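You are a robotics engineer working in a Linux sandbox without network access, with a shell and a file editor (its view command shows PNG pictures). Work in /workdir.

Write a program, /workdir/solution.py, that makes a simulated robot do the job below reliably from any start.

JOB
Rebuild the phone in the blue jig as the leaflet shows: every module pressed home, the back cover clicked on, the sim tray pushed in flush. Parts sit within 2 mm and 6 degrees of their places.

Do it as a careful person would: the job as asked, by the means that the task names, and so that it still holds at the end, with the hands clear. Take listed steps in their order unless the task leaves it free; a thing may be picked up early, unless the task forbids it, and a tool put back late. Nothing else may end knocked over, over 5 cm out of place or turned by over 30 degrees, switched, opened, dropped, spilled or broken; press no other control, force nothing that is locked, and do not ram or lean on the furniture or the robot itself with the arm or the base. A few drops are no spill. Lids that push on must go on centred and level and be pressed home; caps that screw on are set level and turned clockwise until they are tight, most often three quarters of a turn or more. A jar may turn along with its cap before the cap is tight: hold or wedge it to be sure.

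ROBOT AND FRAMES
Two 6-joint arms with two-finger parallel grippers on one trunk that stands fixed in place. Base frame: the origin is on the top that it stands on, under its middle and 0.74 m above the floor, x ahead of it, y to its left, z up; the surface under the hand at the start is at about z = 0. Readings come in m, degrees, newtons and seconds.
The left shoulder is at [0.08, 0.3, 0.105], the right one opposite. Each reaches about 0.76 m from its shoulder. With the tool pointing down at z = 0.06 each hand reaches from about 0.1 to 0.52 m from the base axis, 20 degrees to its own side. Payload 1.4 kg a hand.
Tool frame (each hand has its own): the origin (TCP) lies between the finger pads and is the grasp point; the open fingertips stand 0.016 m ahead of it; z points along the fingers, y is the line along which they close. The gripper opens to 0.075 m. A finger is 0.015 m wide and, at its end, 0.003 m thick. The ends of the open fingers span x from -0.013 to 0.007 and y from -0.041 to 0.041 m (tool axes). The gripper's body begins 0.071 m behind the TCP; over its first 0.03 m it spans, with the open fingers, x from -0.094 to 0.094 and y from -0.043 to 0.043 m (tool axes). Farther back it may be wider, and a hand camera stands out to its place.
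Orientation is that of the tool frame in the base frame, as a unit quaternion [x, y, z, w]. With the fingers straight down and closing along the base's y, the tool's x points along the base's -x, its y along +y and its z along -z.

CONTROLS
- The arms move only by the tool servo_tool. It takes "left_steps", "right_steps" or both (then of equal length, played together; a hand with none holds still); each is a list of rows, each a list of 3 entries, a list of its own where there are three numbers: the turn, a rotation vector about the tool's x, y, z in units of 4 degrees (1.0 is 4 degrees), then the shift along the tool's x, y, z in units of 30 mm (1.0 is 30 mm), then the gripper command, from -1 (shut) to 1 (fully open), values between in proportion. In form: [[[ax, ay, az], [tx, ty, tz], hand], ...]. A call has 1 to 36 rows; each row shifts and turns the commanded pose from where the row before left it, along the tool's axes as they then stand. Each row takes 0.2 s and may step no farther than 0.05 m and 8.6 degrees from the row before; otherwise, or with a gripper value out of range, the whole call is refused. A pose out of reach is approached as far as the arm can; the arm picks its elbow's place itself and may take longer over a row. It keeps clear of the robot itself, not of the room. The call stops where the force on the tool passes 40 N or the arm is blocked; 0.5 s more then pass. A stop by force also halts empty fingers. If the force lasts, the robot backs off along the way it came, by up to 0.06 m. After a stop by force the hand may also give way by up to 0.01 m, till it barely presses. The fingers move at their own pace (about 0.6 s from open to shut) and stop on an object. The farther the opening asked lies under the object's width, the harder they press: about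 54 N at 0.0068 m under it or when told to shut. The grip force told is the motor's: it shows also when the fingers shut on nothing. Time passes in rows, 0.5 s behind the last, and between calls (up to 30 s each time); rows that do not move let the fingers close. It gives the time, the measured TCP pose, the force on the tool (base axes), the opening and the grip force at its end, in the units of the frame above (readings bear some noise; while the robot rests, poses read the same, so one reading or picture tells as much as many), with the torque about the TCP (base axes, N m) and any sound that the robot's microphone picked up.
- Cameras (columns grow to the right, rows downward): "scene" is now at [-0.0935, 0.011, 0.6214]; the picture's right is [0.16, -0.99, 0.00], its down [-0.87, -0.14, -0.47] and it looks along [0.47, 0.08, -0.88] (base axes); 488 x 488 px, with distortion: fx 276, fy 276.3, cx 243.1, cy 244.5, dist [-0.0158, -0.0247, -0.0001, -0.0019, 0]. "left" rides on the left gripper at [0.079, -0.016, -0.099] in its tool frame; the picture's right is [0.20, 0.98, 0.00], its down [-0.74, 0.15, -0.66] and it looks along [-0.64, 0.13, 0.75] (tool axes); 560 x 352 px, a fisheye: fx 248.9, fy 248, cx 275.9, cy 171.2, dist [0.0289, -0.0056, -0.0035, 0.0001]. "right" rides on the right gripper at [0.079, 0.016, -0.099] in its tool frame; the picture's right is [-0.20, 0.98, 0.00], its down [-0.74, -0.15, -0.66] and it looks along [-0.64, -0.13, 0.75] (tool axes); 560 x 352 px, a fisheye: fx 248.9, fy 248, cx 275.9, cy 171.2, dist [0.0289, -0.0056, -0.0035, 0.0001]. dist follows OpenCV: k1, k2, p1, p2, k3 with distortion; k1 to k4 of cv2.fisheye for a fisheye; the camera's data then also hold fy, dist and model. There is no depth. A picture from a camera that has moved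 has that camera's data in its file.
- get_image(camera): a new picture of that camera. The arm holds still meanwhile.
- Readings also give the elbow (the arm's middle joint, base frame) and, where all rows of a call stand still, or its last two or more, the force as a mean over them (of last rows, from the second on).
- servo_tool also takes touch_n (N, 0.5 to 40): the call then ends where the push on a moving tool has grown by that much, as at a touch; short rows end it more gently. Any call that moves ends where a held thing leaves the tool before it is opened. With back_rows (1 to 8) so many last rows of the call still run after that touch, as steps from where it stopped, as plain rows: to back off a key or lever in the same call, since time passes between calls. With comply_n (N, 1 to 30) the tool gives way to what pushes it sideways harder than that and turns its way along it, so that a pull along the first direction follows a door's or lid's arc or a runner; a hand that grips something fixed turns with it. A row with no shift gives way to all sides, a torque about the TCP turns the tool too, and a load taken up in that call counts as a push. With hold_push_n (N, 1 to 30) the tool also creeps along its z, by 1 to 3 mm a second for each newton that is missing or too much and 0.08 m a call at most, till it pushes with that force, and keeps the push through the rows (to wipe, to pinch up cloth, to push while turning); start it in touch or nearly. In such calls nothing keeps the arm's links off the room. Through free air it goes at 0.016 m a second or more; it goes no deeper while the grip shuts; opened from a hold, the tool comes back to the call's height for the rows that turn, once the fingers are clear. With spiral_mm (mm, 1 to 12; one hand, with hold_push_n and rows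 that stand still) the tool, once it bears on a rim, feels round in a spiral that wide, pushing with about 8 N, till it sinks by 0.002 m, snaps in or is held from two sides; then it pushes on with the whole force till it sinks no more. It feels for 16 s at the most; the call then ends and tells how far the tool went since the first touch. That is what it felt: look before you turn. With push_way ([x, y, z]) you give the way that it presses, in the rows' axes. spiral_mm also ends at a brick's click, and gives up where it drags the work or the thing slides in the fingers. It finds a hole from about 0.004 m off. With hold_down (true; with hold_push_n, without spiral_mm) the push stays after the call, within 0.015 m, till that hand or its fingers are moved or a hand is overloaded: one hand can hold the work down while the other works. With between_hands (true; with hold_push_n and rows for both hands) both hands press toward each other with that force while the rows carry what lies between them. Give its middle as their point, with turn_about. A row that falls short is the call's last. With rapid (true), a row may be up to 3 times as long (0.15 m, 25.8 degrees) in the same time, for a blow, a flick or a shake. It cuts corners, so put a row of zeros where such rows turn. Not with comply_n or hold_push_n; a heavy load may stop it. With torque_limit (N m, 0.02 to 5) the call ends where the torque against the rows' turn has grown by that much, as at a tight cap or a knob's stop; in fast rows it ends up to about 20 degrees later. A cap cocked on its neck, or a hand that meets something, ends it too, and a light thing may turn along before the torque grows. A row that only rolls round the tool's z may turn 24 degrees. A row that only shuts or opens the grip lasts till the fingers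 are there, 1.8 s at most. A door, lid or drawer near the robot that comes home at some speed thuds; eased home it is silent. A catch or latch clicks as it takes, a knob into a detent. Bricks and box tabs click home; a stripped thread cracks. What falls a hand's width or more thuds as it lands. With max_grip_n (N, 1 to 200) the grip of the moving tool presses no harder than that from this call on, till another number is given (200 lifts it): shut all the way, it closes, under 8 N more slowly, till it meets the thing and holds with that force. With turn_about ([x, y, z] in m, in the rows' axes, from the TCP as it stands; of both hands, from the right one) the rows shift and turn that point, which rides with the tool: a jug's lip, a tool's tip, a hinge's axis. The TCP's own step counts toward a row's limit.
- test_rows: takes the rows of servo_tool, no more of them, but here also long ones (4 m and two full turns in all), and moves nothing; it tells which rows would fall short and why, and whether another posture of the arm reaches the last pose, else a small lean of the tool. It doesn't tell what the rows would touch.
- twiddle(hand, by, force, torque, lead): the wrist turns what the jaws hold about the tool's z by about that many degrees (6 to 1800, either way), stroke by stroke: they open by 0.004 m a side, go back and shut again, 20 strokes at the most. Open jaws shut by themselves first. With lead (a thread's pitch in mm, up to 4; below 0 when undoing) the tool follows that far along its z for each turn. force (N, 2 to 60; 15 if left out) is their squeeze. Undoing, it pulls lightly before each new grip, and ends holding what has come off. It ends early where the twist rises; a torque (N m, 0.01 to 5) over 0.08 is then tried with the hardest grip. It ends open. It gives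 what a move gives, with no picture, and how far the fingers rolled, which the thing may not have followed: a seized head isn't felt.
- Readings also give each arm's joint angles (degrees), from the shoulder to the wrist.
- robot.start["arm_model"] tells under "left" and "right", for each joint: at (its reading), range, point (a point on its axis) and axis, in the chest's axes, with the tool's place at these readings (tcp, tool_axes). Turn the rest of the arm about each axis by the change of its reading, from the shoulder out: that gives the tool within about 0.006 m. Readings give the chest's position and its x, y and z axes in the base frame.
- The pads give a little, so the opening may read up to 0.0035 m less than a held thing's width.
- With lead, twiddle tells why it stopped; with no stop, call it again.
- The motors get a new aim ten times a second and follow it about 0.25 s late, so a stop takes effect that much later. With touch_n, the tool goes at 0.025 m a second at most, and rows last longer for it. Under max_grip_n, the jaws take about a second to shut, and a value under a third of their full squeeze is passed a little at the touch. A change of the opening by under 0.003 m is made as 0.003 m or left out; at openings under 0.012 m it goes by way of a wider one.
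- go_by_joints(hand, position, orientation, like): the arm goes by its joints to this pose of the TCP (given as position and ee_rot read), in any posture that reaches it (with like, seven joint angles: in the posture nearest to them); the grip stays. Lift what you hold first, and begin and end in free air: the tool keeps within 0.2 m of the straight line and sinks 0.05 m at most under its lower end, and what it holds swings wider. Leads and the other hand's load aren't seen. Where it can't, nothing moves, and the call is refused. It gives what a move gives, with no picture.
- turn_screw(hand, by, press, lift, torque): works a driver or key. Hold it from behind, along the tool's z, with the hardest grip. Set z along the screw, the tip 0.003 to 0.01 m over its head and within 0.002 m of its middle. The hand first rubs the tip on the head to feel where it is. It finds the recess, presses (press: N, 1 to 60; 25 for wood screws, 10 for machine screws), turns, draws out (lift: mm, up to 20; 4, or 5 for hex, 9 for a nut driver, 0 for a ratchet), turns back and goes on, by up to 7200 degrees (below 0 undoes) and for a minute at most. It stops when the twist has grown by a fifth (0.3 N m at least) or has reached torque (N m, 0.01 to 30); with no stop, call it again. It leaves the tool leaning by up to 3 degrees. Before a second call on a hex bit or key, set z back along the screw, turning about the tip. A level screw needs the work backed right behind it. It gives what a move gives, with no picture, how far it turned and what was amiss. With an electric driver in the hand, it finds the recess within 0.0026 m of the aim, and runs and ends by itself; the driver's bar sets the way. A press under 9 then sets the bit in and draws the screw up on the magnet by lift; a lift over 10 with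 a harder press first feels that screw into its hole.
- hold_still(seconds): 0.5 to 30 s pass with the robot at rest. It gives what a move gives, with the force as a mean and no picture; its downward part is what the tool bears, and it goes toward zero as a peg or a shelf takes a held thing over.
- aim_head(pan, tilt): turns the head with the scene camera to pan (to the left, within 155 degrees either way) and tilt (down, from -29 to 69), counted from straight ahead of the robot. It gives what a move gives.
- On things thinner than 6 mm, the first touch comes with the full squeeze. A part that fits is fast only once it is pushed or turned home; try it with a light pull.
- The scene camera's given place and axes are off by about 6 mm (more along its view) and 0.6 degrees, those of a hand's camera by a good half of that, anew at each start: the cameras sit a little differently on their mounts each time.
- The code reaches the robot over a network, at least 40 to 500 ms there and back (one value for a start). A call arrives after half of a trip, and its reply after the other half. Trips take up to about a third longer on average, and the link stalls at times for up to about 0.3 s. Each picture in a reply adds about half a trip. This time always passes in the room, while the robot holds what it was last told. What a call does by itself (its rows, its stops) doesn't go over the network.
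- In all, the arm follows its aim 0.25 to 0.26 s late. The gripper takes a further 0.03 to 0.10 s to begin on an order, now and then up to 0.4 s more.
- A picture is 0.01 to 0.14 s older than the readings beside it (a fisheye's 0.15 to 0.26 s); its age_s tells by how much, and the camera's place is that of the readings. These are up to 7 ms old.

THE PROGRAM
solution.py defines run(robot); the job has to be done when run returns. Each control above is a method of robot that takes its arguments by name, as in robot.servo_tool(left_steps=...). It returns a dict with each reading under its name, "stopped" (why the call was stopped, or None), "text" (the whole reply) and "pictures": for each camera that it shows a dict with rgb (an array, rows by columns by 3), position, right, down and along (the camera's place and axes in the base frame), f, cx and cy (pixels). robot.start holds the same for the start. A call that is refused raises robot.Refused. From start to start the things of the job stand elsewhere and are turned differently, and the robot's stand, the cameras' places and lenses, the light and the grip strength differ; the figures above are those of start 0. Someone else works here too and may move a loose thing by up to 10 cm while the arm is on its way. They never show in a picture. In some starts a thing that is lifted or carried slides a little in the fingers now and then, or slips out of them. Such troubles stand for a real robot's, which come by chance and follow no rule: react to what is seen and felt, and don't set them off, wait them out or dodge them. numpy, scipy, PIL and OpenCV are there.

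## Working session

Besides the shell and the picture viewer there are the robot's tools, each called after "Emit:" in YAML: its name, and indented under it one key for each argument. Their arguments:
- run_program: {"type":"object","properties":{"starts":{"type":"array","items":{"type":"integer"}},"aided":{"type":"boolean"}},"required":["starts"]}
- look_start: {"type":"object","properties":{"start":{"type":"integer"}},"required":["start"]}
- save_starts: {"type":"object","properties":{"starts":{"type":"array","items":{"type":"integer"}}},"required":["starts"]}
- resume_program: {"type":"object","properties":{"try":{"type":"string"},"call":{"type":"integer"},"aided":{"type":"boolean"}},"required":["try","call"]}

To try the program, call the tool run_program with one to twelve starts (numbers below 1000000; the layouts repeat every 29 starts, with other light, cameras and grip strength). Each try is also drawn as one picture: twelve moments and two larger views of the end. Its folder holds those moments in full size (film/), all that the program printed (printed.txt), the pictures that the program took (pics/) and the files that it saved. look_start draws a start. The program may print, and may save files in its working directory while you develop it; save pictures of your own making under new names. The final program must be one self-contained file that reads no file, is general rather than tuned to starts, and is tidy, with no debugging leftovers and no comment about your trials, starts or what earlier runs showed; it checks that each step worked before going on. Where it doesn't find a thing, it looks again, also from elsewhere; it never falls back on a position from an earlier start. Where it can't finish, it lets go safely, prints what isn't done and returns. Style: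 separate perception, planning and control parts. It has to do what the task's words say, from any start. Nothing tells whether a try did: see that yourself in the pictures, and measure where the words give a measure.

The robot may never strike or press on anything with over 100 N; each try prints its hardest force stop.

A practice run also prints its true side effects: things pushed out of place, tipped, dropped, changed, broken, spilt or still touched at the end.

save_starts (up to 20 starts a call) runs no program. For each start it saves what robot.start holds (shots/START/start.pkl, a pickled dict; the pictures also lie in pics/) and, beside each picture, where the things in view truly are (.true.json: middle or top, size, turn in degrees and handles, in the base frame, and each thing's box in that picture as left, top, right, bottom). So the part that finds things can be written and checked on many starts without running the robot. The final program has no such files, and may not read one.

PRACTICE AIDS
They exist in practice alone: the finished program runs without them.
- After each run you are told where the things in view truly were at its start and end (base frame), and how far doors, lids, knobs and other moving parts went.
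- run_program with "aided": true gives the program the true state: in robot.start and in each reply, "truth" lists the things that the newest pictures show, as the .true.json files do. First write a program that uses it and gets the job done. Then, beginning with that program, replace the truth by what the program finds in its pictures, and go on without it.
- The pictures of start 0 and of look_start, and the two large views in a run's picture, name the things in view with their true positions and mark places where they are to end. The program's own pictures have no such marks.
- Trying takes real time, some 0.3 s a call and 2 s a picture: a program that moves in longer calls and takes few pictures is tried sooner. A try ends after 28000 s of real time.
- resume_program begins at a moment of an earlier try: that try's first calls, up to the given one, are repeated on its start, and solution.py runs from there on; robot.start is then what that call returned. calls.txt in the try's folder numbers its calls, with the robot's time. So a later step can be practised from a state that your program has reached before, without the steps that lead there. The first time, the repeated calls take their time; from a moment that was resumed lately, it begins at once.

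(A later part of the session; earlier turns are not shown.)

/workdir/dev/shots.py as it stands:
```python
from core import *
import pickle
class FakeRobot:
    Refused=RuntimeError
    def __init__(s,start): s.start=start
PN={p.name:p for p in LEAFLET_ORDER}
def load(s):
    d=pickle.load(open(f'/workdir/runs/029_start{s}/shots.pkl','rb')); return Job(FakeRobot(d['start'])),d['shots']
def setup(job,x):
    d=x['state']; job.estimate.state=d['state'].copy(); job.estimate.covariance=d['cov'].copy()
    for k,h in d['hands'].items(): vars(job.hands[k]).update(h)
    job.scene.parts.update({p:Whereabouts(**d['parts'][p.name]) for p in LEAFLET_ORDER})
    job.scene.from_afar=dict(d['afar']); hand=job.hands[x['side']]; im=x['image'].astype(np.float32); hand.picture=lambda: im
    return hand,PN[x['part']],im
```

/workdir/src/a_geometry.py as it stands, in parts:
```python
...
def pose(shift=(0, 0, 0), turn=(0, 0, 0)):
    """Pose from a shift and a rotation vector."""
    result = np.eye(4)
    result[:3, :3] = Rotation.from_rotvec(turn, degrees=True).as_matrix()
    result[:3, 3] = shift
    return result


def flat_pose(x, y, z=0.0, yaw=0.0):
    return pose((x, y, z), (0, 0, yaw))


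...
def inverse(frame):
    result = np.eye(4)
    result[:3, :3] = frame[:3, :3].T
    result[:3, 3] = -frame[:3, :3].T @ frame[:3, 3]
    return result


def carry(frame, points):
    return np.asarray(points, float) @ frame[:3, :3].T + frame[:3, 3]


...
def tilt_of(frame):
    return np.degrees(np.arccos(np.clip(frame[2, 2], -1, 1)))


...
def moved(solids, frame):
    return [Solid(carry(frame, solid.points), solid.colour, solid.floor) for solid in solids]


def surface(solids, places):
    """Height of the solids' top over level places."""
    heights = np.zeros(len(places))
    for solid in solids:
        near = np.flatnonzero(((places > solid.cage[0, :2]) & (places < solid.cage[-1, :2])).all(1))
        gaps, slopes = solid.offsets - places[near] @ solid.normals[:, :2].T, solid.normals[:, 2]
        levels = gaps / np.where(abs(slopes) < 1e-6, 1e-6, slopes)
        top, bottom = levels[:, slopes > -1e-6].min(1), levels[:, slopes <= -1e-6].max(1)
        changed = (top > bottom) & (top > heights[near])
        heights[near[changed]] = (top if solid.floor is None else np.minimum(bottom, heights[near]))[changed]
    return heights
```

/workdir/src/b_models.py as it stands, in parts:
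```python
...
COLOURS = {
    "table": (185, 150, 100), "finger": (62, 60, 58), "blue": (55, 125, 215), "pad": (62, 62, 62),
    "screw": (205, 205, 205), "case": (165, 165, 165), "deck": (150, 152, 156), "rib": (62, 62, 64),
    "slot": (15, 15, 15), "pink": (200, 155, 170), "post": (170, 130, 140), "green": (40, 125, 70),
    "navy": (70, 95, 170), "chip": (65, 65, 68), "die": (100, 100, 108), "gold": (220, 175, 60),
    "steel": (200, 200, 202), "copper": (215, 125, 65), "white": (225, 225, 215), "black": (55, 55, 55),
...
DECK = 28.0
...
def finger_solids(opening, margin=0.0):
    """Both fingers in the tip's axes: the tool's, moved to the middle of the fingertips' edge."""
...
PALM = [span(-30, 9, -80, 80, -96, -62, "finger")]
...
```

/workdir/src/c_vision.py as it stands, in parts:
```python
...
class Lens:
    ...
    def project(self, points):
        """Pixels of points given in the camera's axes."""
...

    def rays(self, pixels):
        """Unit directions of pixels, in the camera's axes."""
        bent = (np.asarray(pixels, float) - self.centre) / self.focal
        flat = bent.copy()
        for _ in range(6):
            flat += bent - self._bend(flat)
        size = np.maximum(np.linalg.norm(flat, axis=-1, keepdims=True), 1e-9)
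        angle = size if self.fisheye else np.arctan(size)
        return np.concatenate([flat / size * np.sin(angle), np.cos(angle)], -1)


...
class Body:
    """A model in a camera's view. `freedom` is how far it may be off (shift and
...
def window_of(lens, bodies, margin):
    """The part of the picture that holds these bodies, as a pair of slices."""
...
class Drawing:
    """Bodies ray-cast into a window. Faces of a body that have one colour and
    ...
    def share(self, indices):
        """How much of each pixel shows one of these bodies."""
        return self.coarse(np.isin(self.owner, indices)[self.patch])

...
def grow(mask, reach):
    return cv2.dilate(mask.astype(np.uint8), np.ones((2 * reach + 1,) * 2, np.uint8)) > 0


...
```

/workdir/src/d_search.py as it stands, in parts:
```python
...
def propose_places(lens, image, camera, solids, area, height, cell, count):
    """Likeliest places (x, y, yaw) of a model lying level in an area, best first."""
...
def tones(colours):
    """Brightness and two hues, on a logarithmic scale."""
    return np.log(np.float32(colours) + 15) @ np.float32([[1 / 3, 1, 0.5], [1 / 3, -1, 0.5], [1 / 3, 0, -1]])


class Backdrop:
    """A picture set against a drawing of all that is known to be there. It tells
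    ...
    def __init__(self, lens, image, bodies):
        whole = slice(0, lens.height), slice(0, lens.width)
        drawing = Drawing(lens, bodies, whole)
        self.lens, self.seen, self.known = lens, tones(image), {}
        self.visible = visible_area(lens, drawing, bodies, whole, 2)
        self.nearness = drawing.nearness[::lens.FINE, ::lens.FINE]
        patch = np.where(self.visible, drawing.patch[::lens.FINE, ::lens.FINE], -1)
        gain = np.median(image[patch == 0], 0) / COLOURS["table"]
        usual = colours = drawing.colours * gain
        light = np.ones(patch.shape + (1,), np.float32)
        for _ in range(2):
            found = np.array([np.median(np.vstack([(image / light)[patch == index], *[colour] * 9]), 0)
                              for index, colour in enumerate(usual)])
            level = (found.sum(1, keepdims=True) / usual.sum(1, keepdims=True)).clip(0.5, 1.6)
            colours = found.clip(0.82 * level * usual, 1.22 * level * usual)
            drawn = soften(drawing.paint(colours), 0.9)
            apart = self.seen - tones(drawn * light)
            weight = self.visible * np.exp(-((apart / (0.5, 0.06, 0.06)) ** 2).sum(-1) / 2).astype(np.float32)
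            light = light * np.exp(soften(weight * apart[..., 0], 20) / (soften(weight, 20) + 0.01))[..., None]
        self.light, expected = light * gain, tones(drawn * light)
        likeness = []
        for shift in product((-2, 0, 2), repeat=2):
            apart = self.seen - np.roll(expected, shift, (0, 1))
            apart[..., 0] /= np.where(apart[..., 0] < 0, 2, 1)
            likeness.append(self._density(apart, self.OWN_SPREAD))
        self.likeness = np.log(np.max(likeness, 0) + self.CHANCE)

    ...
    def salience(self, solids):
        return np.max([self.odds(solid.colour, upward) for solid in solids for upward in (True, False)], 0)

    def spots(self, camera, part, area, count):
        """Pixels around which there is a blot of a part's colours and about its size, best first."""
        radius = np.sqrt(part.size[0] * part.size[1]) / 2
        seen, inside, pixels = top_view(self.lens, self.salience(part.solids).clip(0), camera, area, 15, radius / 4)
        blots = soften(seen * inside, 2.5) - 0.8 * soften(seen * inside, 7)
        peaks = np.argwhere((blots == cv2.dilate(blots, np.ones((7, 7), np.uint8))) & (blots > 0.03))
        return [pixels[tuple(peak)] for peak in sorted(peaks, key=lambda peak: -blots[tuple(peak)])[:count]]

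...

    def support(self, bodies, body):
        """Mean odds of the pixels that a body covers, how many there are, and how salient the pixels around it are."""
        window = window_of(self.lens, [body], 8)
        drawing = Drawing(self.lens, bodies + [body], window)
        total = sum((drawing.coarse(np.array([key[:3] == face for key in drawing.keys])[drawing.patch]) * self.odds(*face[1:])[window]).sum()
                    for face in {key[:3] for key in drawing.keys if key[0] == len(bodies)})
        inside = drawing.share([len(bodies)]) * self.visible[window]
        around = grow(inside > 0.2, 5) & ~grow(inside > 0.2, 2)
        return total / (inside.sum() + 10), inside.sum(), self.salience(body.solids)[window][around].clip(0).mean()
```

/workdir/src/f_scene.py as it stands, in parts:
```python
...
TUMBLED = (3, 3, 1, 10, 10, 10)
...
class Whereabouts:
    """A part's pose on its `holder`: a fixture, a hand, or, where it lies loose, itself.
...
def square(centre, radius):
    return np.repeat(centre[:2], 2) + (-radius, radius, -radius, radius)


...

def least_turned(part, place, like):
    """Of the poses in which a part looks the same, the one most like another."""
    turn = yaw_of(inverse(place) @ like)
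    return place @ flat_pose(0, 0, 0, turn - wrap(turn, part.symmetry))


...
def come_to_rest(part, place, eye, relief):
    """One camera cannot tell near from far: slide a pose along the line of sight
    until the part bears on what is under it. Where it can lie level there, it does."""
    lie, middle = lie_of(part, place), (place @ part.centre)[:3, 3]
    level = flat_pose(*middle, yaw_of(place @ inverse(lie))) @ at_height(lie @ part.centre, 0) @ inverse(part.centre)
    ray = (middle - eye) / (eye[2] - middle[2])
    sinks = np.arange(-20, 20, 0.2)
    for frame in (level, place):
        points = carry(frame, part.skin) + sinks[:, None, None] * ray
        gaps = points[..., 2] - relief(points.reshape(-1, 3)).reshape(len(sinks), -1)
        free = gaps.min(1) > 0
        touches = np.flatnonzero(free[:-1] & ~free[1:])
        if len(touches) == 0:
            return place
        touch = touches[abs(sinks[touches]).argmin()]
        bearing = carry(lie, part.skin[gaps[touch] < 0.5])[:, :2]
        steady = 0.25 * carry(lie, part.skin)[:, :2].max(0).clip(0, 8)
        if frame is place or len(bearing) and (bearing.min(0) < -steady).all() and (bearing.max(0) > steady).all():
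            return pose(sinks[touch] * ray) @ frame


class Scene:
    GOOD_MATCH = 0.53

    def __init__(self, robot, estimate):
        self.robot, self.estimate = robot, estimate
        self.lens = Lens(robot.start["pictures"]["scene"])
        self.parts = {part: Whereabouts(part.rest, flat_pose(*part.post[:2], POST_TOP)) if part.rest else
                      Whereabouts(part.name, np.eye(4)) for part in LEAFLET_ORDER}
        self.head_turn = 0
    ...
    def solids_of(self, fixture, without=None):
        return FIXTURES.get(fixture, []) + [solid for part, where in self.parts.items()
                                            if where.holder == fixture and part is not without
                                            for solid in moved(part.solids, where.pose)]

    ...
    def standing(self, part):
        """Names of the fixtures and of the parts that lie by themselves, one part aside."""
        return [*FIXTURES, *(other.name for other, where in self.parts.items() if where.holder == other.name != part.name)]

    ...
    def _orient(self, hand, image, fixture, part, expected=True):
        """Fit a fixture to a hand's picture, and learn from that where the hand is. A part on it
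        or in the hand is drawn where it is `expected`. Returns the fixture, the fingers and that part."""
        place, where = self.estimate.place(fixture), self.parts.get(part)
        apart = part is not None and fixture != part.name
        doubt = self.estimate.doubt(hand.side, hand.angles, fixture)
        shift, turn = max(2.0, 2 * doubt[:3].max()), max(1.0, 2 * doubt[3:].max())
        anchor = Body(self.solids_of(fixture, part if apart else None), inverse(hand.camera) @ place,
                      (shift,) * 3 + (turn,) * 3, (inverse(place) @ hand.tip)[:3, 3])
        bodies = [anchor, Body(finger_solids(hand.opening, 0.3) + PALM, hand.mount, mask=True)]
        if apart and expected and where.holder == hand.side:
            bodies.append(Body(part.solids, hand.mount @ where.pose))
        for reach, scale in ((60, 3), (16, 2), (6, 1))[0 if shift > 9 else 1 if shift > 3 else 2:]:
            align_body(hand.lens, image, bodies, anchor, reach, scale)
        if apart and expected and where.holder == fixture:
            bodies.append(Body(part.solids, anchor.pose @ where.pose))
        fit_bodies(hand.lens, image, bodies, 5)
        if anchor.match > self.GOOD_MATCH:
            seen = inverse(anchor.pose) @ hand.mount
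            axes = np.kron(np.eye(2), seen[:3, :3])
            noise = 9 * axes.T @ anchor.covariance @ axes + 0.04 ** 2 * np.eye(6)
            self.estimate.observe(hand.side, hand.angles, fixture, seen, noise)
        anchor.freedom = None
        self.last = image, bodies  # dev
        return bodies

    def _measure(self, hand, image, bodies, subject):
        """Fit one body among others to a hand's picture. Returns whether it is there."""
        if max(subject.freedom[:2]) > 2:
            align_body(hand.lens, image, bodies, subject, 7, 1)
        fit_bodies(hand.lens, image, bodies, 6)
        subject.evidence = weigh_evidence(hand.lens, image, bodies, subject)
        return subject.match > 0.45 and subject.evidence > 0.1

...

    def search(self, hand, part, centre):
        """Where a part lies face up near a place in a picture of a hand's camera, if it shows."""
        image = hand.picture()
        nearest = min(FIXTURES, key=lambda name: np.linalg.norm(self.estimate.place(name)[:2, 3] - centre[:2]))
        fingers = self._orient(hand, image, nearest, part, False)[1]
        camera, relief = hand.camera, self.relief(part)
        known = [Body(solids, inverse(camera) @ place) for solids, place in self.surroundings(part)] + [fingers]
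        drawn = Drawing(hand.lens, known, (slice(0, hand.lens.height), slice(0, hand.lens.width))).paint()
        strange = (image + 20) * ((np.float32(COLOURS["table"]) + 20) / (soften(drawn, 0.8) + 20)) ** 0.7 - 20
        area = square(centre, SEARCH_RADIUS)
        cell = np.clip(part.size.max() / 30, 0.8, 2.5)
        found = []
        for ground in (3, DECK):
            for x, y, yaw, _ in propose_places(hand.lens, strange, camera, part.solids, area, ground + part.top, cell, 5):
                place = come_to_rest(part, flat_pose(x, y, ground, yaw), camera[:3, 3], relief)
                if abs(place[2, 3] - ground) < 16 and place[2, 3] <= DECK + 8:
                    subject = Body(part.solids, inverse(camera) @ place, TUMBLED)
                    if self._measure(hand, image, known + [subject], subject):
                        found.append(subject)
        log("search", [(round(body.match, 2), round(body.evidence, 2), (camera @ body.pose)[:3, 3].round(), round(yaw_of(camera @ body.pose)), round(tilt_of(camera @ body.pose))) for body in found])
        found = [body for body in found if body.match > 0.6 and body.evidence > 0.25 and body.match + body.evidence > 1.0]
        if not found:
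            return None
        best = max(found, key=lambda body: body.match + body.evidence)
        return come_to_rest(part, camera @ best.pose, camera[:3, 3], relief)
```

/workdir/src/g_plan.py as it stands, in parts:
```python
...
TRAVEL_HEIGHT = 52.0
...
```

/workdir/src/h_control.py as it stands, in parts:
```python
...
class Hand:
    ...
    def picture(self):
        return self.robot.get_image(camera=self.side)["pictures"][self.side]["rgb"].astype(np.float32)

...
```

View /workdir/pics/a.png

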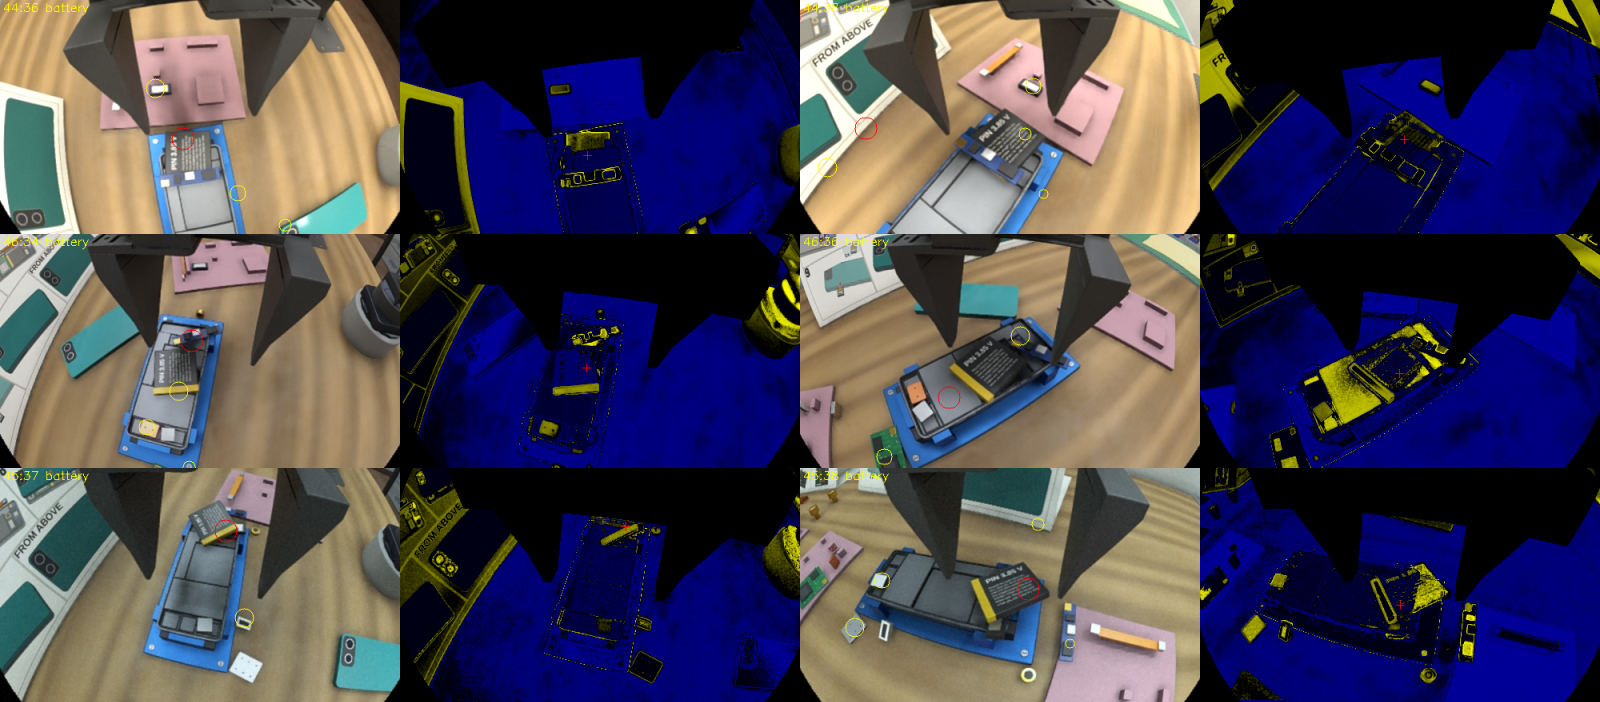

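```bash
cd /workdir && cp -r src dev/src_0800 && python - <<'E'
import re
p='src/d_search.py'; s=open(p).read()
s=s[:s.index('    def support(self, bodies, body):')]+'''    def spill(self, bodies, body):
        """How much of a body's colours there is around it. It is low for a thing, high for a patch of a larger one."""
        window = window_of(self.lens, [body], 8)
        inside = Drawing(self.lens, bodies + [body], window).share([len(bodies)]) > 0.2
        around = grow(inside, 5) & ~grow(inside, 2)
        return self.salience(body.solids)[window][around].clip(0).sum() / (around.sum() + 1)
'''
open(p,'w').write(s)
p='src/c_vision.py'; s=open(p).read()
s=s.replace('''    def rays(self, pixels):
''','''    def shows(self, points):
        """The share of some points, given in the camera's axes, that is in the usable picture."""
        pixels = self.project(points).round().astype(int)
        pixels = pixels[((pixels >= 0) & (pixels < (self.width, self.height))).all(1)]
        return self.usable[pixels[:, 1], pixels[:, 0]].sum() / len(points)

    def rays(self, pixels):
''')
open(p,'w').write(s)
p='src/f_scene.py'; s=open(p).read()
s=s[:s.index('    def search(self, hand, part, centre):')]+'''    def _known_bodies(self, hand, image, part):
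        """Everything but a part, with the things that are well in view fitted to a hand's picture."""
        fitted = {}
        for name in self.standing(part):
            outline = carry(self.estimate.place(name), self.solids_of(name, part)[0].cage)
            if hand.lens.shows(carry(inverse(hand.camera), outline)) > 0.25:
                anchor = self._orient(hand, image, name, part, False)[0]
                if anchor.match > self.GOOD_MATCH:
                    fitted[name] = anchor
        return [fitted.get(name) or Body(self.solids_of(name, part), inverse(hand.camera) @ self.estimate.place(name))
                for name in self.standing(part)] + [fingers_of(hand)]

    def _guesses(self, hand, backdrop, part, area):
        """Poses that a part may have in an area, by its colours and by its outline."""
        camera, relief = hand.camera, self.relief(part)
        by_colour = [guess for spot in backdrop.spots(camera, part, area, 4) for guess in backdrop.guesses(camera, part, spot)]
        guesses = [place for _, place in sorted(by_colour, key=lambda guess: -guess[0])[:8]]
        cell = np.clip(part.size.max() / 30, 0.8, 2.5)
        for lie, ground in product(part.lies[:2], (3, DECK)):
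            solids = moved(part.solids, lie)
            for x, y, yaw, _ in propose_places(hand.lens, backdrop.strange, camera, solids, area, ground + part.size[2], cell, 3):
                place = come_to_rest(part, flat_pose(x, y, ground, yaw) @ lie, camera[:3, 3], relief)
                if abs((place @ inverse(lie))[2, 3] - ground) < 16:
                    guesses.append(place)
        return guesses

    def search(self, hand, part, centre, radius, guesses=()):
        """Scores and poses of what looks like a part near a place in a picture of a hand's camera, best first."""
        image = hand.picture()
        known = self._known_bodies(hand, image, part)
        camera, relief, backdrop = hand.camera, self.relief(part), Backdrop(hand.lens, image, known)
        found = []
        for guess in [*guesses, *self._guesses(hand, backdrop, part, square(centre, radius))]:
            subject = Body(part.solids, inverse(camera) @ guess, TUMBLED)
            if self._measure(hand, image, known + [subject], subject):
                place = come_to_rest(part, camera @ subject.pose, camera[:3, 3], relief)
                if 0 < (place @ part.centre)[2, 3] < TRAVEL_HEIGHT:
                    spill = backdrop.spill(known, subject)
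                    found.append((subject.match + subject.evidence - spill, place, subject.match, subject.evidence, spill, subject.pixels, len(found)))
        return sorted(found, key=lambda entry: -entry[0])
'''
s=s.replace('''        bodies = [anchor, Body(finger_solids(hand.opening, 0.3) + PALM, hand.mount, mask=True)]
''','''        bodies = [anchor, fingers_of(hand)]
''').replace('''def least_turned(''','''def fingers_of(hand):
    """What a hand hides in the pictures of its own camera."""
    return Body(finger_solids(hand.opening, 0.3) + PALM, hand.mount, mask=True)


def least_turned(''')
open(p,'w').write(s)
p='src/d_search.py'; s=open(p).read()
s=s.replace('''        self.light, expected = light * gain, tones(drawn * light)
''','''        self.light, expected = light * gain, tones(drawn * light)
        self.strange = np.float32((image + 20) * ((gain * COLOURS["table"] + 20) / (drawn + 20)) ** 0.7 - 20)
''')
open(p,'w').write(s)
E
cat > dev/t61.py <<'E'
from shots import *
res={}
for s in map(int,sys.argv[1:]):
    job,shots=load(s); FR=next(x['frame'] for x in shots if x['frame'])
    for i,x in enumerate(shots):
        hand,part,im=setup(job,x); S=job.scene; S.parts[part]=Whereabouts(part.name,np.eye(4))
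        if x['truth'] is None: continue
        t=time.time(); near=x['kind']=='near'
        out=S.search(hand,part,x['centre'],30+part.size.max()/2 if near else 130)
        res[s,i]=dict(part=part.name,kind=x['kind'],truth=x['truth'],out=out,t=time.time()-t,cam=hand.camera,centre=part.centre)
    pickle.dump(res,open('resb%s.pkl'%sys.argv[1],'wb'))
E
cd dev; (OMP_NUM_THREADS=1 timeout 560 python t61.py 44 45 > o1.txt 2>&1 & OMP_NUM_THREADS=1 timeout 560 python t61.py 46 47 > o2.txt 2>&1; wait); tail -5 o1.txt o2.txt; ls -la resb*
```

```text
tail: option used in invalid context -- 5
ls: cannot access 'resb*': No such file or directory
```

```bash
cd /workdir/dev; cat o1.txt | tail -n 5; cat > t62.py <<'E'
from shots import *
import cProfile,pstats
job,shots=load(46)
for i in (0,34,36):
    x=shots[i]; hand,part,im=setup(job,x); S=job.scene; S.parts[part]=Whereabouts(part.name,np.eye(4))
    pr=cProfile.Profile(); pr.enable()
    out=S.search(hand,part,x['centre'],130); pr.disable()
    print(part.name,[(round(o[0],2),round(tilt_of(o[1])),o[1][:3,3].round()) for o in out[:4]],x['truth'])
    st=pstats.Stats(pr); st.sort_stats('cumtime')
    import io; b=io.StringIO(); st.stream=b; st.print_stats(14); print('\n'.join(l[:130] for l in b.getvalue().split('\n')[6:22]))
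E
OMP_NUM_THREADS=1 python t62.py
```

```text
port board [(np.float64(1.42), 7, array([260.,  77.,  29.])), (np.float64(0.14), 96, array([236.,  72.,  33.]))] (array([252.,  68.,  31.]), 25.0, 4, array([27., 36.]))
        1    0.001    0.001   14.228   14.228 /workdir/src/f_scene.py:324(search)
        1    0.001    0.001    6.988    6.988 /workdir/src/f_scene.py:310(_guesses)
       14    0.023    0.002    5.921    0.423 /workdir/src/f_scene.py:69(come_to_rest)
       23    0.001    0.000    5.892    0.256 /workdir/src/f_scene.py:121(<lambda>)
       92    3.431    0.037    5.810    0.063 /workdir/src/a_geometry.py:127(surface)
       31    0.559    0.018    3.772    0.122 /workdir/src/c_vision.py:202(align_body)
       20    0.001    0.000    3.402    0.170 /workdir/src/f_scene.py:262(_measure)
    64600    3.399    0.000    3.399    0.000 {method 'reduce' of 'numpy.ufunc' objects}
     8026    2.601    0.000    2.601    0.000 {matchTemplate}
        1    0.000    0.000    2.351    2.351 /workdir/src/f_scene.py:298(_known_bodies)
        4    0.001    0.000    2.332    0.583 /workdir/src/f_scene.py:236(_orient)
     2347    0.002    0.000    2.323    0.001 {method 'all' of 'numpy.ndarray' objects}
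       24    0.057    0.002    1.652    0.069 /workdir/src/c_vision.py:301(fit_bodies)


battery [(np.float64(1.16), 2, array([273., 118.,  30.])), (np.float64(0.77), 12, array([281., 122.,  32.]))] (array([264., 113.,  32.]), 16.0, 3, array([27., 36.]))
        1    0.000    0.000   23.564   23.564 /workdir/src/f_scene.py:324(search)
       14    0.052    0.004   16.453    1.175 /workdir/src/f_scene.py:69(come_to_rest)
       20    0.004    0.000   16.391    0.820 /workdir/src/f_scene.py:121(<lambda>)
      260    9.521    0.037   15.725    0.060 /workdir/src/a_geometry.py:127(surface)
        1    0.001    0.001   15.047   15.047 /workdir/src/f_scene.py:310(_guesses)
    45395    6.956    0.000    6.956    0.000 {method 'reduce' of 'numpy.ufunc' objects}
     2103    0.009    0.000    5.971    0.003 {method 'all' of 'numpy.ndarray' objects}
       20    0.001    0.000    3.152    0.158 /workdir/src/f_scene.py:262(_measure)
       27    0.346    0.013    2.666    0.099 /workdir/src/c_vision.py:202(align_body)
     4242    2.505    0.001    2.505    0.001 {matchTemplate}
       23    0.060    0.003    1.700    0.074 /workdir/src/c_vision.py:301(fit_bodies)
        1    0.000    0.000    1.596    1.596 /workdir/src/f_scene.py:298(_known_bodies)
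        3    0.000    0.000    1.560    0.520 /workdir/src/f_scene.py:236(_orient)


battery [(np.float64(0.58), 4, array([275., 117.,  31.])), (np.float64(0.37), 9, array([263., 115.,  31.]))] (array([264., 113.,  32.]), 16.0, 3, array([27., 36.]))
        1    0.001    0.001   28.225   28.225 /workdir/src/f_scene.py:324(search)
       14    0.059    0.004   19.484    1.392 /workdir/src/f_scene.py:69(come_to_rest)
       22    0.005    0.000   19.416    0.883 /workdir/src/f_scene.py:121(<lambda>)
      286   11.385    0.040   18.613    0.065 /workdir/src/a_geometry.py:127(surface)
        1    0.001    0.001   17.823   17.823 /workdir/src/f_scene.py:310(_guesses)
    48469    8.034    0.000    8.034    0.000 {method 'reduce' of 'numpy.ufunc' objects}
     2313    0.012    0.000    6.875    0.003 {method 'all' of 'numpy.ndarray' objects}
       18    0.001    0.000    4.838    0.269 /workdir/src/f_scene.py:262(_measure)
       25    0.379    0.015    3.134    0.125 /workdir/src/c_vision.py:202(align_body)
       21    0.102    0.005    2.869    0.137 /workdir/src/c_vision.py:301(fit_bodies)
     4214    2.563    0.001    2.563    0.001 {matchTemplate}
      102    0.035    0.000    2.388    0.023 /workdir/src/c_vision.py:264(__init__)
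      339    1.128    0.003    2.236    0.007 /workdir/src/c_vision.py:98(__init__)
```

```bash
cd /workdir && python - <<'E'
p='src/a_geometry.py'; s=open(p).read()
s=s.replace('''    heights = np.zeros(len(places))
    for solid in solids:
        near = np.flatnonzero(((places > solid.cage[0, :2]) & (places < solid.cage[-1, :2])).all(1))
''','''    heights, (x, y) = np.zeros(len(places)), np.array(places.T, order="C")
    for solid in solids:
        low, high = solid.cage[0], solid.cage[-1]
        near = np.flatnonzero((x > low[0]) & (x < high[0]) & (y > low[1]) & (y < high[1]))
        if len(near) == 0:
            continue
''')
open(p,'w').write(s)
p='src/f_scene.py'; s=open(p).read()
a=s.index('    sinks = np.arange(-20, 20, 0.2)'); b=s.index('class Scene:')
s=s[:a]+'''    for frame in (level, place):
        sink = 0.0
        for sinks in (np.arange(-20, 20.0), np.linspace(0, 1, 6)):
            points = carry(frame, part.skin) + (sink + sinks[:, None, None]) * ray
            gaps = points[..., 2] - relief(points.reshape(-1, 3)).reshape(len(sinks), -1)
            free = gaps.min(1) > 0
            touches = np.flatnonzero(free[:-1] & ~free[1:])
            if len(touches) == 0:
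                return place
            touch = touches[abs(sinks[touches]).argmin()]
            sink += sinks[touch]
        bearing = carry(lie, part.skin[gaps[touch] < 0.5])[:, :2]
        steady = 0.25 * carry(lie, part.skin)[:, :2].max(0).clip(0, 8)
        if frame is place or len(bearing) and (bearing.min(0) < -steady).all() and (bearing.max(0) > steady).all():
            return pose(sink * ray) @ frame


'''+s[b:]
open(p,'w').write(s)
E
cd dev; OMP_NUM_THREADS=1 python t62.py | grep -v "^$" | cut -c1-150 | awk 'NR%15<7'
```

```text
port board [(np.float64(1.42), 7, array([260.,  77.,  29.])), (np.float64(0.14), 96, array([236.,  72.,  33.]))] (array([252.,  68.,  31.]), 25.0, 4, 
        1    0.001    0.001    8.954    8.954 /workdir/src/f_scene.py:326(search)
       31    0.560    0.018    3.887    0.125 /workdir/src/c_vision.py:202(align_body)
       20    0.001    0.000    3.665    0.183 /workdir/src/f_scene.py:264(_measure)
     8026    2.755    0.000    2.755    0.000 {matchTemplate}
        1    0.001    0.001    2.434    2.434 /workdir/src/f_scene.py:312(_guesses)
battery [(np.float64(1.15), 2, array([273., 118.,  30.])), (np.float64(0.78), 12, array([281., 122.,  32.]))] (array([264., 113.,  32.]), 16.0, 3, arr
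        1    0.001    0.001    8.355    8.355 /workdir/src/f_scene.py:326(search)
       20    0.001    0.000    3.522    0.176 /workdir/src/f_scene.py:264(_measure)
       27    0.398    0.015    2.916    0.108 /workdir/src/c_vision.py:202(align_body)
     4242    2.639    0.001    2.639    0.001 {matchTemplate}
        1    0.001    0.001    2.594    2.594 /workdir/src/f_scene.py:312(_guesses)
        4    0.021    0.005    0.657    0.164 /workdir/src/d_search.py:118(guesses)
battery [(np.float64(0.56), 6, array([274., 117.,  32.])), (np.float64(0.47), 14, array([262., 118.,  34.]))] (array([264., 113.,  32.]), 16.0, 3, arr
        1    0.001    0.001    9.787    9.787 /workdir/src/f_scene.py:326(search)
       18    0.001    0.000    4.758    0.264 /workdir/src/f_scene.py:264(_measure)
       25    0.403    0.016    3.237    0.129 /workdir/src/c_vision.py:202(align_body)
       21    0.110    0.005    2.909    0.139 /workdir/src/c_vision.py:301(fit_bodies)
     4214    2.629    0.001    2.629    0.001 {matchTemplate}
       14    0.016    0.001    0.703    0.050 /workdir/src/f_scene.py:69(come_to_rest)
```

```bash
cd /workdir/dev; cp -r ../src /tmp/src_eval; sed 's#/workdir/src/#/tmp/src_eval/#' core.py > /tmp/core_eval.py; sed -i 's/^from shots import \*/from shots import */' t61.py; (OMP_NUM_THREADS=1 nohup python t61.py 44 45 > o1.txt 2>&1 &) ; (OMP_NUM_THREADS=1 nohup python t61.py 46 47 > o2.txt 2>&1 &); sleep 5; cat harness.py; cat exp12.py; cat exp15.py; python - <<'E'
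import pickle
d=pickle.load(open('/workdir/shots/0/start.pkl','rb'))
print(d['arm_model']['left']['range'])
E
```

```text
import pickle, time, os
np.set_printoptions(suppress=True, linewidth=220, precision=2)
LOG = open('log.txt', 'w')
def log(*a): print(*a, file=LOG, flush=True)
JOB = []
RESUME = open('/workdir/dev/resume.txt').read().split() if os.path.exists('/workdir/dev/resume.txt') else []
class Spy:
    def __init__(s, robot):
        s.r = robot; s.start = robot.start; s.Refused = robot.Refused; s.n = 0; s.pics = 0; s.rec = []; s.truth = robot.start.get('truth'); s.looks = {}; s.states = {}; s.saved = None
        if RESUME:
            d = pickle.load(open('/workdir/runs/%s/states.pkl' % RESUME[0], 'rb')); s.n = int(RESUME[1]); s.start = d['start']; s.saved = d['states'][s.n]; s.pics = s.saved['pics']
    def __getattr__(s, name):
        def call(**k):
            t = time.time(); r = getattr(s.r, name)(**k); s.n += 1
            if r.get('truth'): s.truth = r['truth']
            s.rec.append((name, k, {a: b for a, b in r.items()}))
            if name == 'get_image': s.pics += 1; log('   #%d picture %d %s' % (s.n, s.pics, k['camera'])); return r
            if name == 'test_rows': log('   #%d test' % s.n, r['text'][:150].replace('\n', ' ')); return r
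            h = 'left' if 'left_steps' in k or k.get('hand') == 'left' else 'right'
            extra = [l[:110] for l in r['text'].split('\n') if not l.startswith(('clock', 'left_', 'right_', 'chest', 'head', 'left joints', 'right joints'))]
            log('   #%d %s %s rows %d %s t=%.1f F=%s op=%.1f gf=%s' % (s.n, name[:5], h, len(k.get(h + '_steps', [])), {a: b for a, b in k.items() if not a.endswith('_steps')} or '', r['clock'], r[h + '_force'], r[h + '_opening'] * 1000, r[h + '_grip_force']), 'NOTE %s' % extra if extra else '')
            return r
        return call
    def save(s):
        pickle.dump(dict(start=s.start, rec=s.rec, looks=s.looks, first_pic=s.saved['pics'] if s.saved else 0), open('rec.pkl', 'wb'))
        pickle.dump(dict(start=s.start, states=s.states), open('states.pkl', 'wb'))
def snap(scene, hand, name, focus=None, k=3):
    image, bodies = scene.last
    w = window_of(hand.lens, [focus or bodies[0]], 25 if focus else 8)
    if min(p.stop - p.start for p in w) < 8: return
    s = Comparison(hand.lens, image, bodies, w)
    im = np.hstack([((a.clip(0, 255) / 255) ** 0.7 * 255)[::-1, ::-1, ::-1] for a in (s.seen, s.model)]).astype(np.uint8)
    cv2.imwrite(name + '.png', cv2.resize(im, None, fx=k, fy=k, interpolation=cv2.INTER_CUBIC))
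def true_of(robot, name):
    for t in robot.truth or []:
        if name in t['name'] and 'centre' in t: return np.array(t['centre']) * 1000, (t['yaw'] + 270) % 360 - 180, t['tilt'], np.array(t['foot_top_z']) * 1000
real_run = run
def run(robot):
    robot = Spy(robot)
    try: main(robot)
    finally:
        if JOB: robot.states[robot.n] = state_of(JOB[0], robot); log('== @%d end' % robot.n)
        robot.save()
def state_of(job, robot):
    return pickle.loads(pickle.dumps(dict(pics=robot.pics, state=job.estimate.state, cov=job.estimate.covariance, busy=job.busy, grasp=job.grasp and vars(job.grasp), taken_from=job.taken_from, afar=job.scene.from_afar, room=job.scene.room, head=job.scene.head_turn,
        hands={k: {a: b for a, b in vars(h).items() if a not in ('robot', 'estimate', 'chain', 'lens')} for k, h in job.hands.items()},
        parts={p.name: vars(w) for p, w in job.scene.parts.items()})))
def restore(job, robot):
    d = robot.saved
    if not d: return False
    n = len(d['state']); job.estimate.state[:n] = d['state']; job.estimate.covariance[:n, :n] = d['cov']; job.busy = (d['busy'] or [None])[0] if isinstance(d['busy'], list) else d['busy']
    if d.get('grasp'): job.grasp = Grasp(**d['grasp'])
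    job.taken_from = d.get('taken_from'); job.scene.from_afar = d.get('afar', {}); job.scene.head_turn = d.get('head', 0); job.scene.room = d.get('room', np.full((238, 150), 99.0))
    for k, h in d['hands'].items(): vars(job.hands[k]).update(h)
    job.scene.parts.update({p: Whereabouts(**d['parts'][p.name]) for p in LEAFLET_ORDER if p.name in d['parts']})
    return True
def instrument(job, robot, snaps=True):
    JOB.append(job); S = job.scene; E = job.estimate; old = S.look
    def look(hand, fixture, part=None, freedom=None, **k):
        t = time.time(); before = hand.tip; r = old(hand, fixture, part, freedom, **k)
        a = S.last[1][0]; b = S.last[1][2] if len(S.last[1]) > 2 else None
        msg = 'L%d %s m%.2f s%.1f jump %s tip %s' % (robot.pics, fixture[:3], a.match, getattr(E, 'surprise', -1), (hand.tip - before)[:3, 3].round(1), (inverse(E.place(fixture)) @ hand.tip)[:3, 3].round(1))
        if b is not None and b.covariance is not None:
            ref = flat_pose(*part.seat) if fixture == 'jig' else flat_pose(*part.post[:2], POST_TOP) if part.post else np.eye(4)
            msg += ' | m%.2f e%.2f px%d rel %s' % (b.match, b.evidence, b.pixels, twist_of(inverse(a.pose @ ref) @ b.pose).round(1))
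        tr = true_of(robot, part.name) if part is not None and robot.truth else None
        if tr: msg += ' TRUE %s %.0f tilt %s' % (tr[0], tr[1], tr[2])
        log(msg)
        robot.looks[robot.pics] = dict(side=hand.side, fixture=fixture, part=part and part.name, call=robot.n, anchor=a.pose, subject=None if b is None else b.pose, mount=hand.mount, opening=hand.opening, parts={p.name: dict(vars(w)) for p, w in S.parts.items()}, truth=robot.truth, angles=hand.angles, tip=hand.tip, place=E.place(fixture))
        if snaps and (b is not None or part is not None): snap(S, hand, 'L%03d' % robot.pics, b or a, 3 if b else 2)
        return r
    S.look = look
    for name in [n for n in vars(Job) if not n.startswith('_') and n not in ('seat', 'travel', 'align', 'take_turn', 'look', 'reachable', 'watch_load', 'watch_part', 'mend', 'build_in') and callable(vars(Job)[n])]:
        def wrapped(*a, _f=getattr(job, name), _n=name, **k):
            robot.states[robot.n] = state_of(job, robot)
            log('== @%d' % robot.n, _n, *[getattr(x, 'name', None) or (x.side + ' yaw %.0f pitch %.0f' % (yaw_of(x.pose @ pose(turn=(0, 180, 0))), -np.degrees(np.arcsin(x.pose[2, 0]))) + ' cost %.1f' % x.cost if isinstance(x, Grasp) else '') for x in a], 'wall %.0f' % (time.time() - T0)); return _f(*a, **k)
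        setattr(job, name, wrapped)
T0 = time.time()
def main(robot):
    job = Job(robot); instrument(job, robot); restored = restore(job, robot)
    first = LEAFLET_ORDER.index(next(p for p in LEAFLET_ORDER if p.name.startswith(RESUME[2].replace('_', ' ')))) if len(RESUME) > 2 else 0
    last = LEAFLET_ORDER.index(next(p for p in LEAFLET_ORDER if p.name.startswith(RESUME[3].replace('_', ' ')))) if len(RESUME) > 3 else 12
    try:
        restored or job.begin()
        for i, part in list(enumerate(LEAFLET_ORDER))[first:last + 1]:
            job.fit_in(part)
            job.mend(LEAFLET_ORDER[:i + 1])
            log('RESULT', part.name, true_of(robot, part.name), true_of(robot, 'phone frame'))
    except (Trouble, robot.Refused) as t:
        log('STOPPED', t); print('STOPPED', t)
    job.retire()
def main(robot):
    # the whole job, with about half of the parts dropped once on their way
    job = Job(robot); instrument(job, robot); restored = restore(job, robot)
    rng = np.random.default_rng(int(abs(robot.start['left_position'][2]) * 1e5) + 1)
    to_drop = set() if RESUME else {p for p in LEAFLET_ORDER if rng.random() < DROP_RATE or p.name in ALWAYS}
    first = LEAFLET_ORDER.index(next(p for p in LEAFLET_ORDER if p.name.startswith(RESUME[2].replace('_', ' ')))) if len(RESUME) > 2 else 0
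    last = LEAFLET_ORDER.index(next(p for p in LEAFLET_ORDER if p.name.startswith(RESUME[3].replace('_', ' ')))) if len(RESUME) > 3 else 12
    travel = job.travel
    def faulty(hand, goal, opening=None):
        part = next((p for p in to_drop if job.scene.parts[p].holder == hand.side), None)
        if part is None: return travel(hand, goal, opening)
        to_drop.remove(part)
        hand.move(at_height(hand.tip, TRAVEL_HEIGHT), pace=10)
        cmds = hand._lead(hand._path([at_height(goal, TRAVEL_HEIGHT - 5)], 30))[:33]; k = int(rng.integers(1, len(cmds) + 1))
        rows = hand._rows((cmds + cmds[-1:] * 2)[:k + 2])
        for row in rows[hand.side + '_steps'][k:]: row[2] = min(1, 2 * (job.grasp.width + 8) / 75 - 1)
        reply = robot.servo_tool(**rows); hand._read(reply, hand.angles[0]); hand.slack = np.zeros(6); hand.asked_opening = hand.opening
        log('DROP', part.name, k, len(cmds), hand.tip[:3, 3])
        raise Trouble('injected drop')
    job.travel = faulty
    restored or job.begin()
    for i, part in list(enumerate(LEAFLET_ORDER))[first:last + 1]:
        try:
            if len(RESUME) > 4 and i == first: job.recover(part)
            job.fit_in(part)
            job.mend(LEAFLET_ORDER[:i + 1])
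        except (Trouble, robot.Refused) as t:
            log('STOPPED', t); job.retire()
        log('RESULT', part.name, true_of(robot, part.name), true_of(robot, 'phone frame'))
    job.retire()
DROP_RATE = 0.45; ALWAYS = ()
ATTEMPTS = 4
[[-148.0, 173.0], [-88.0, 118.0], [0.0, 0.0], [2.0, 175.0], [-88.0, 88.0], [2.0, 178.0], [-118.0, 118.0]]
```

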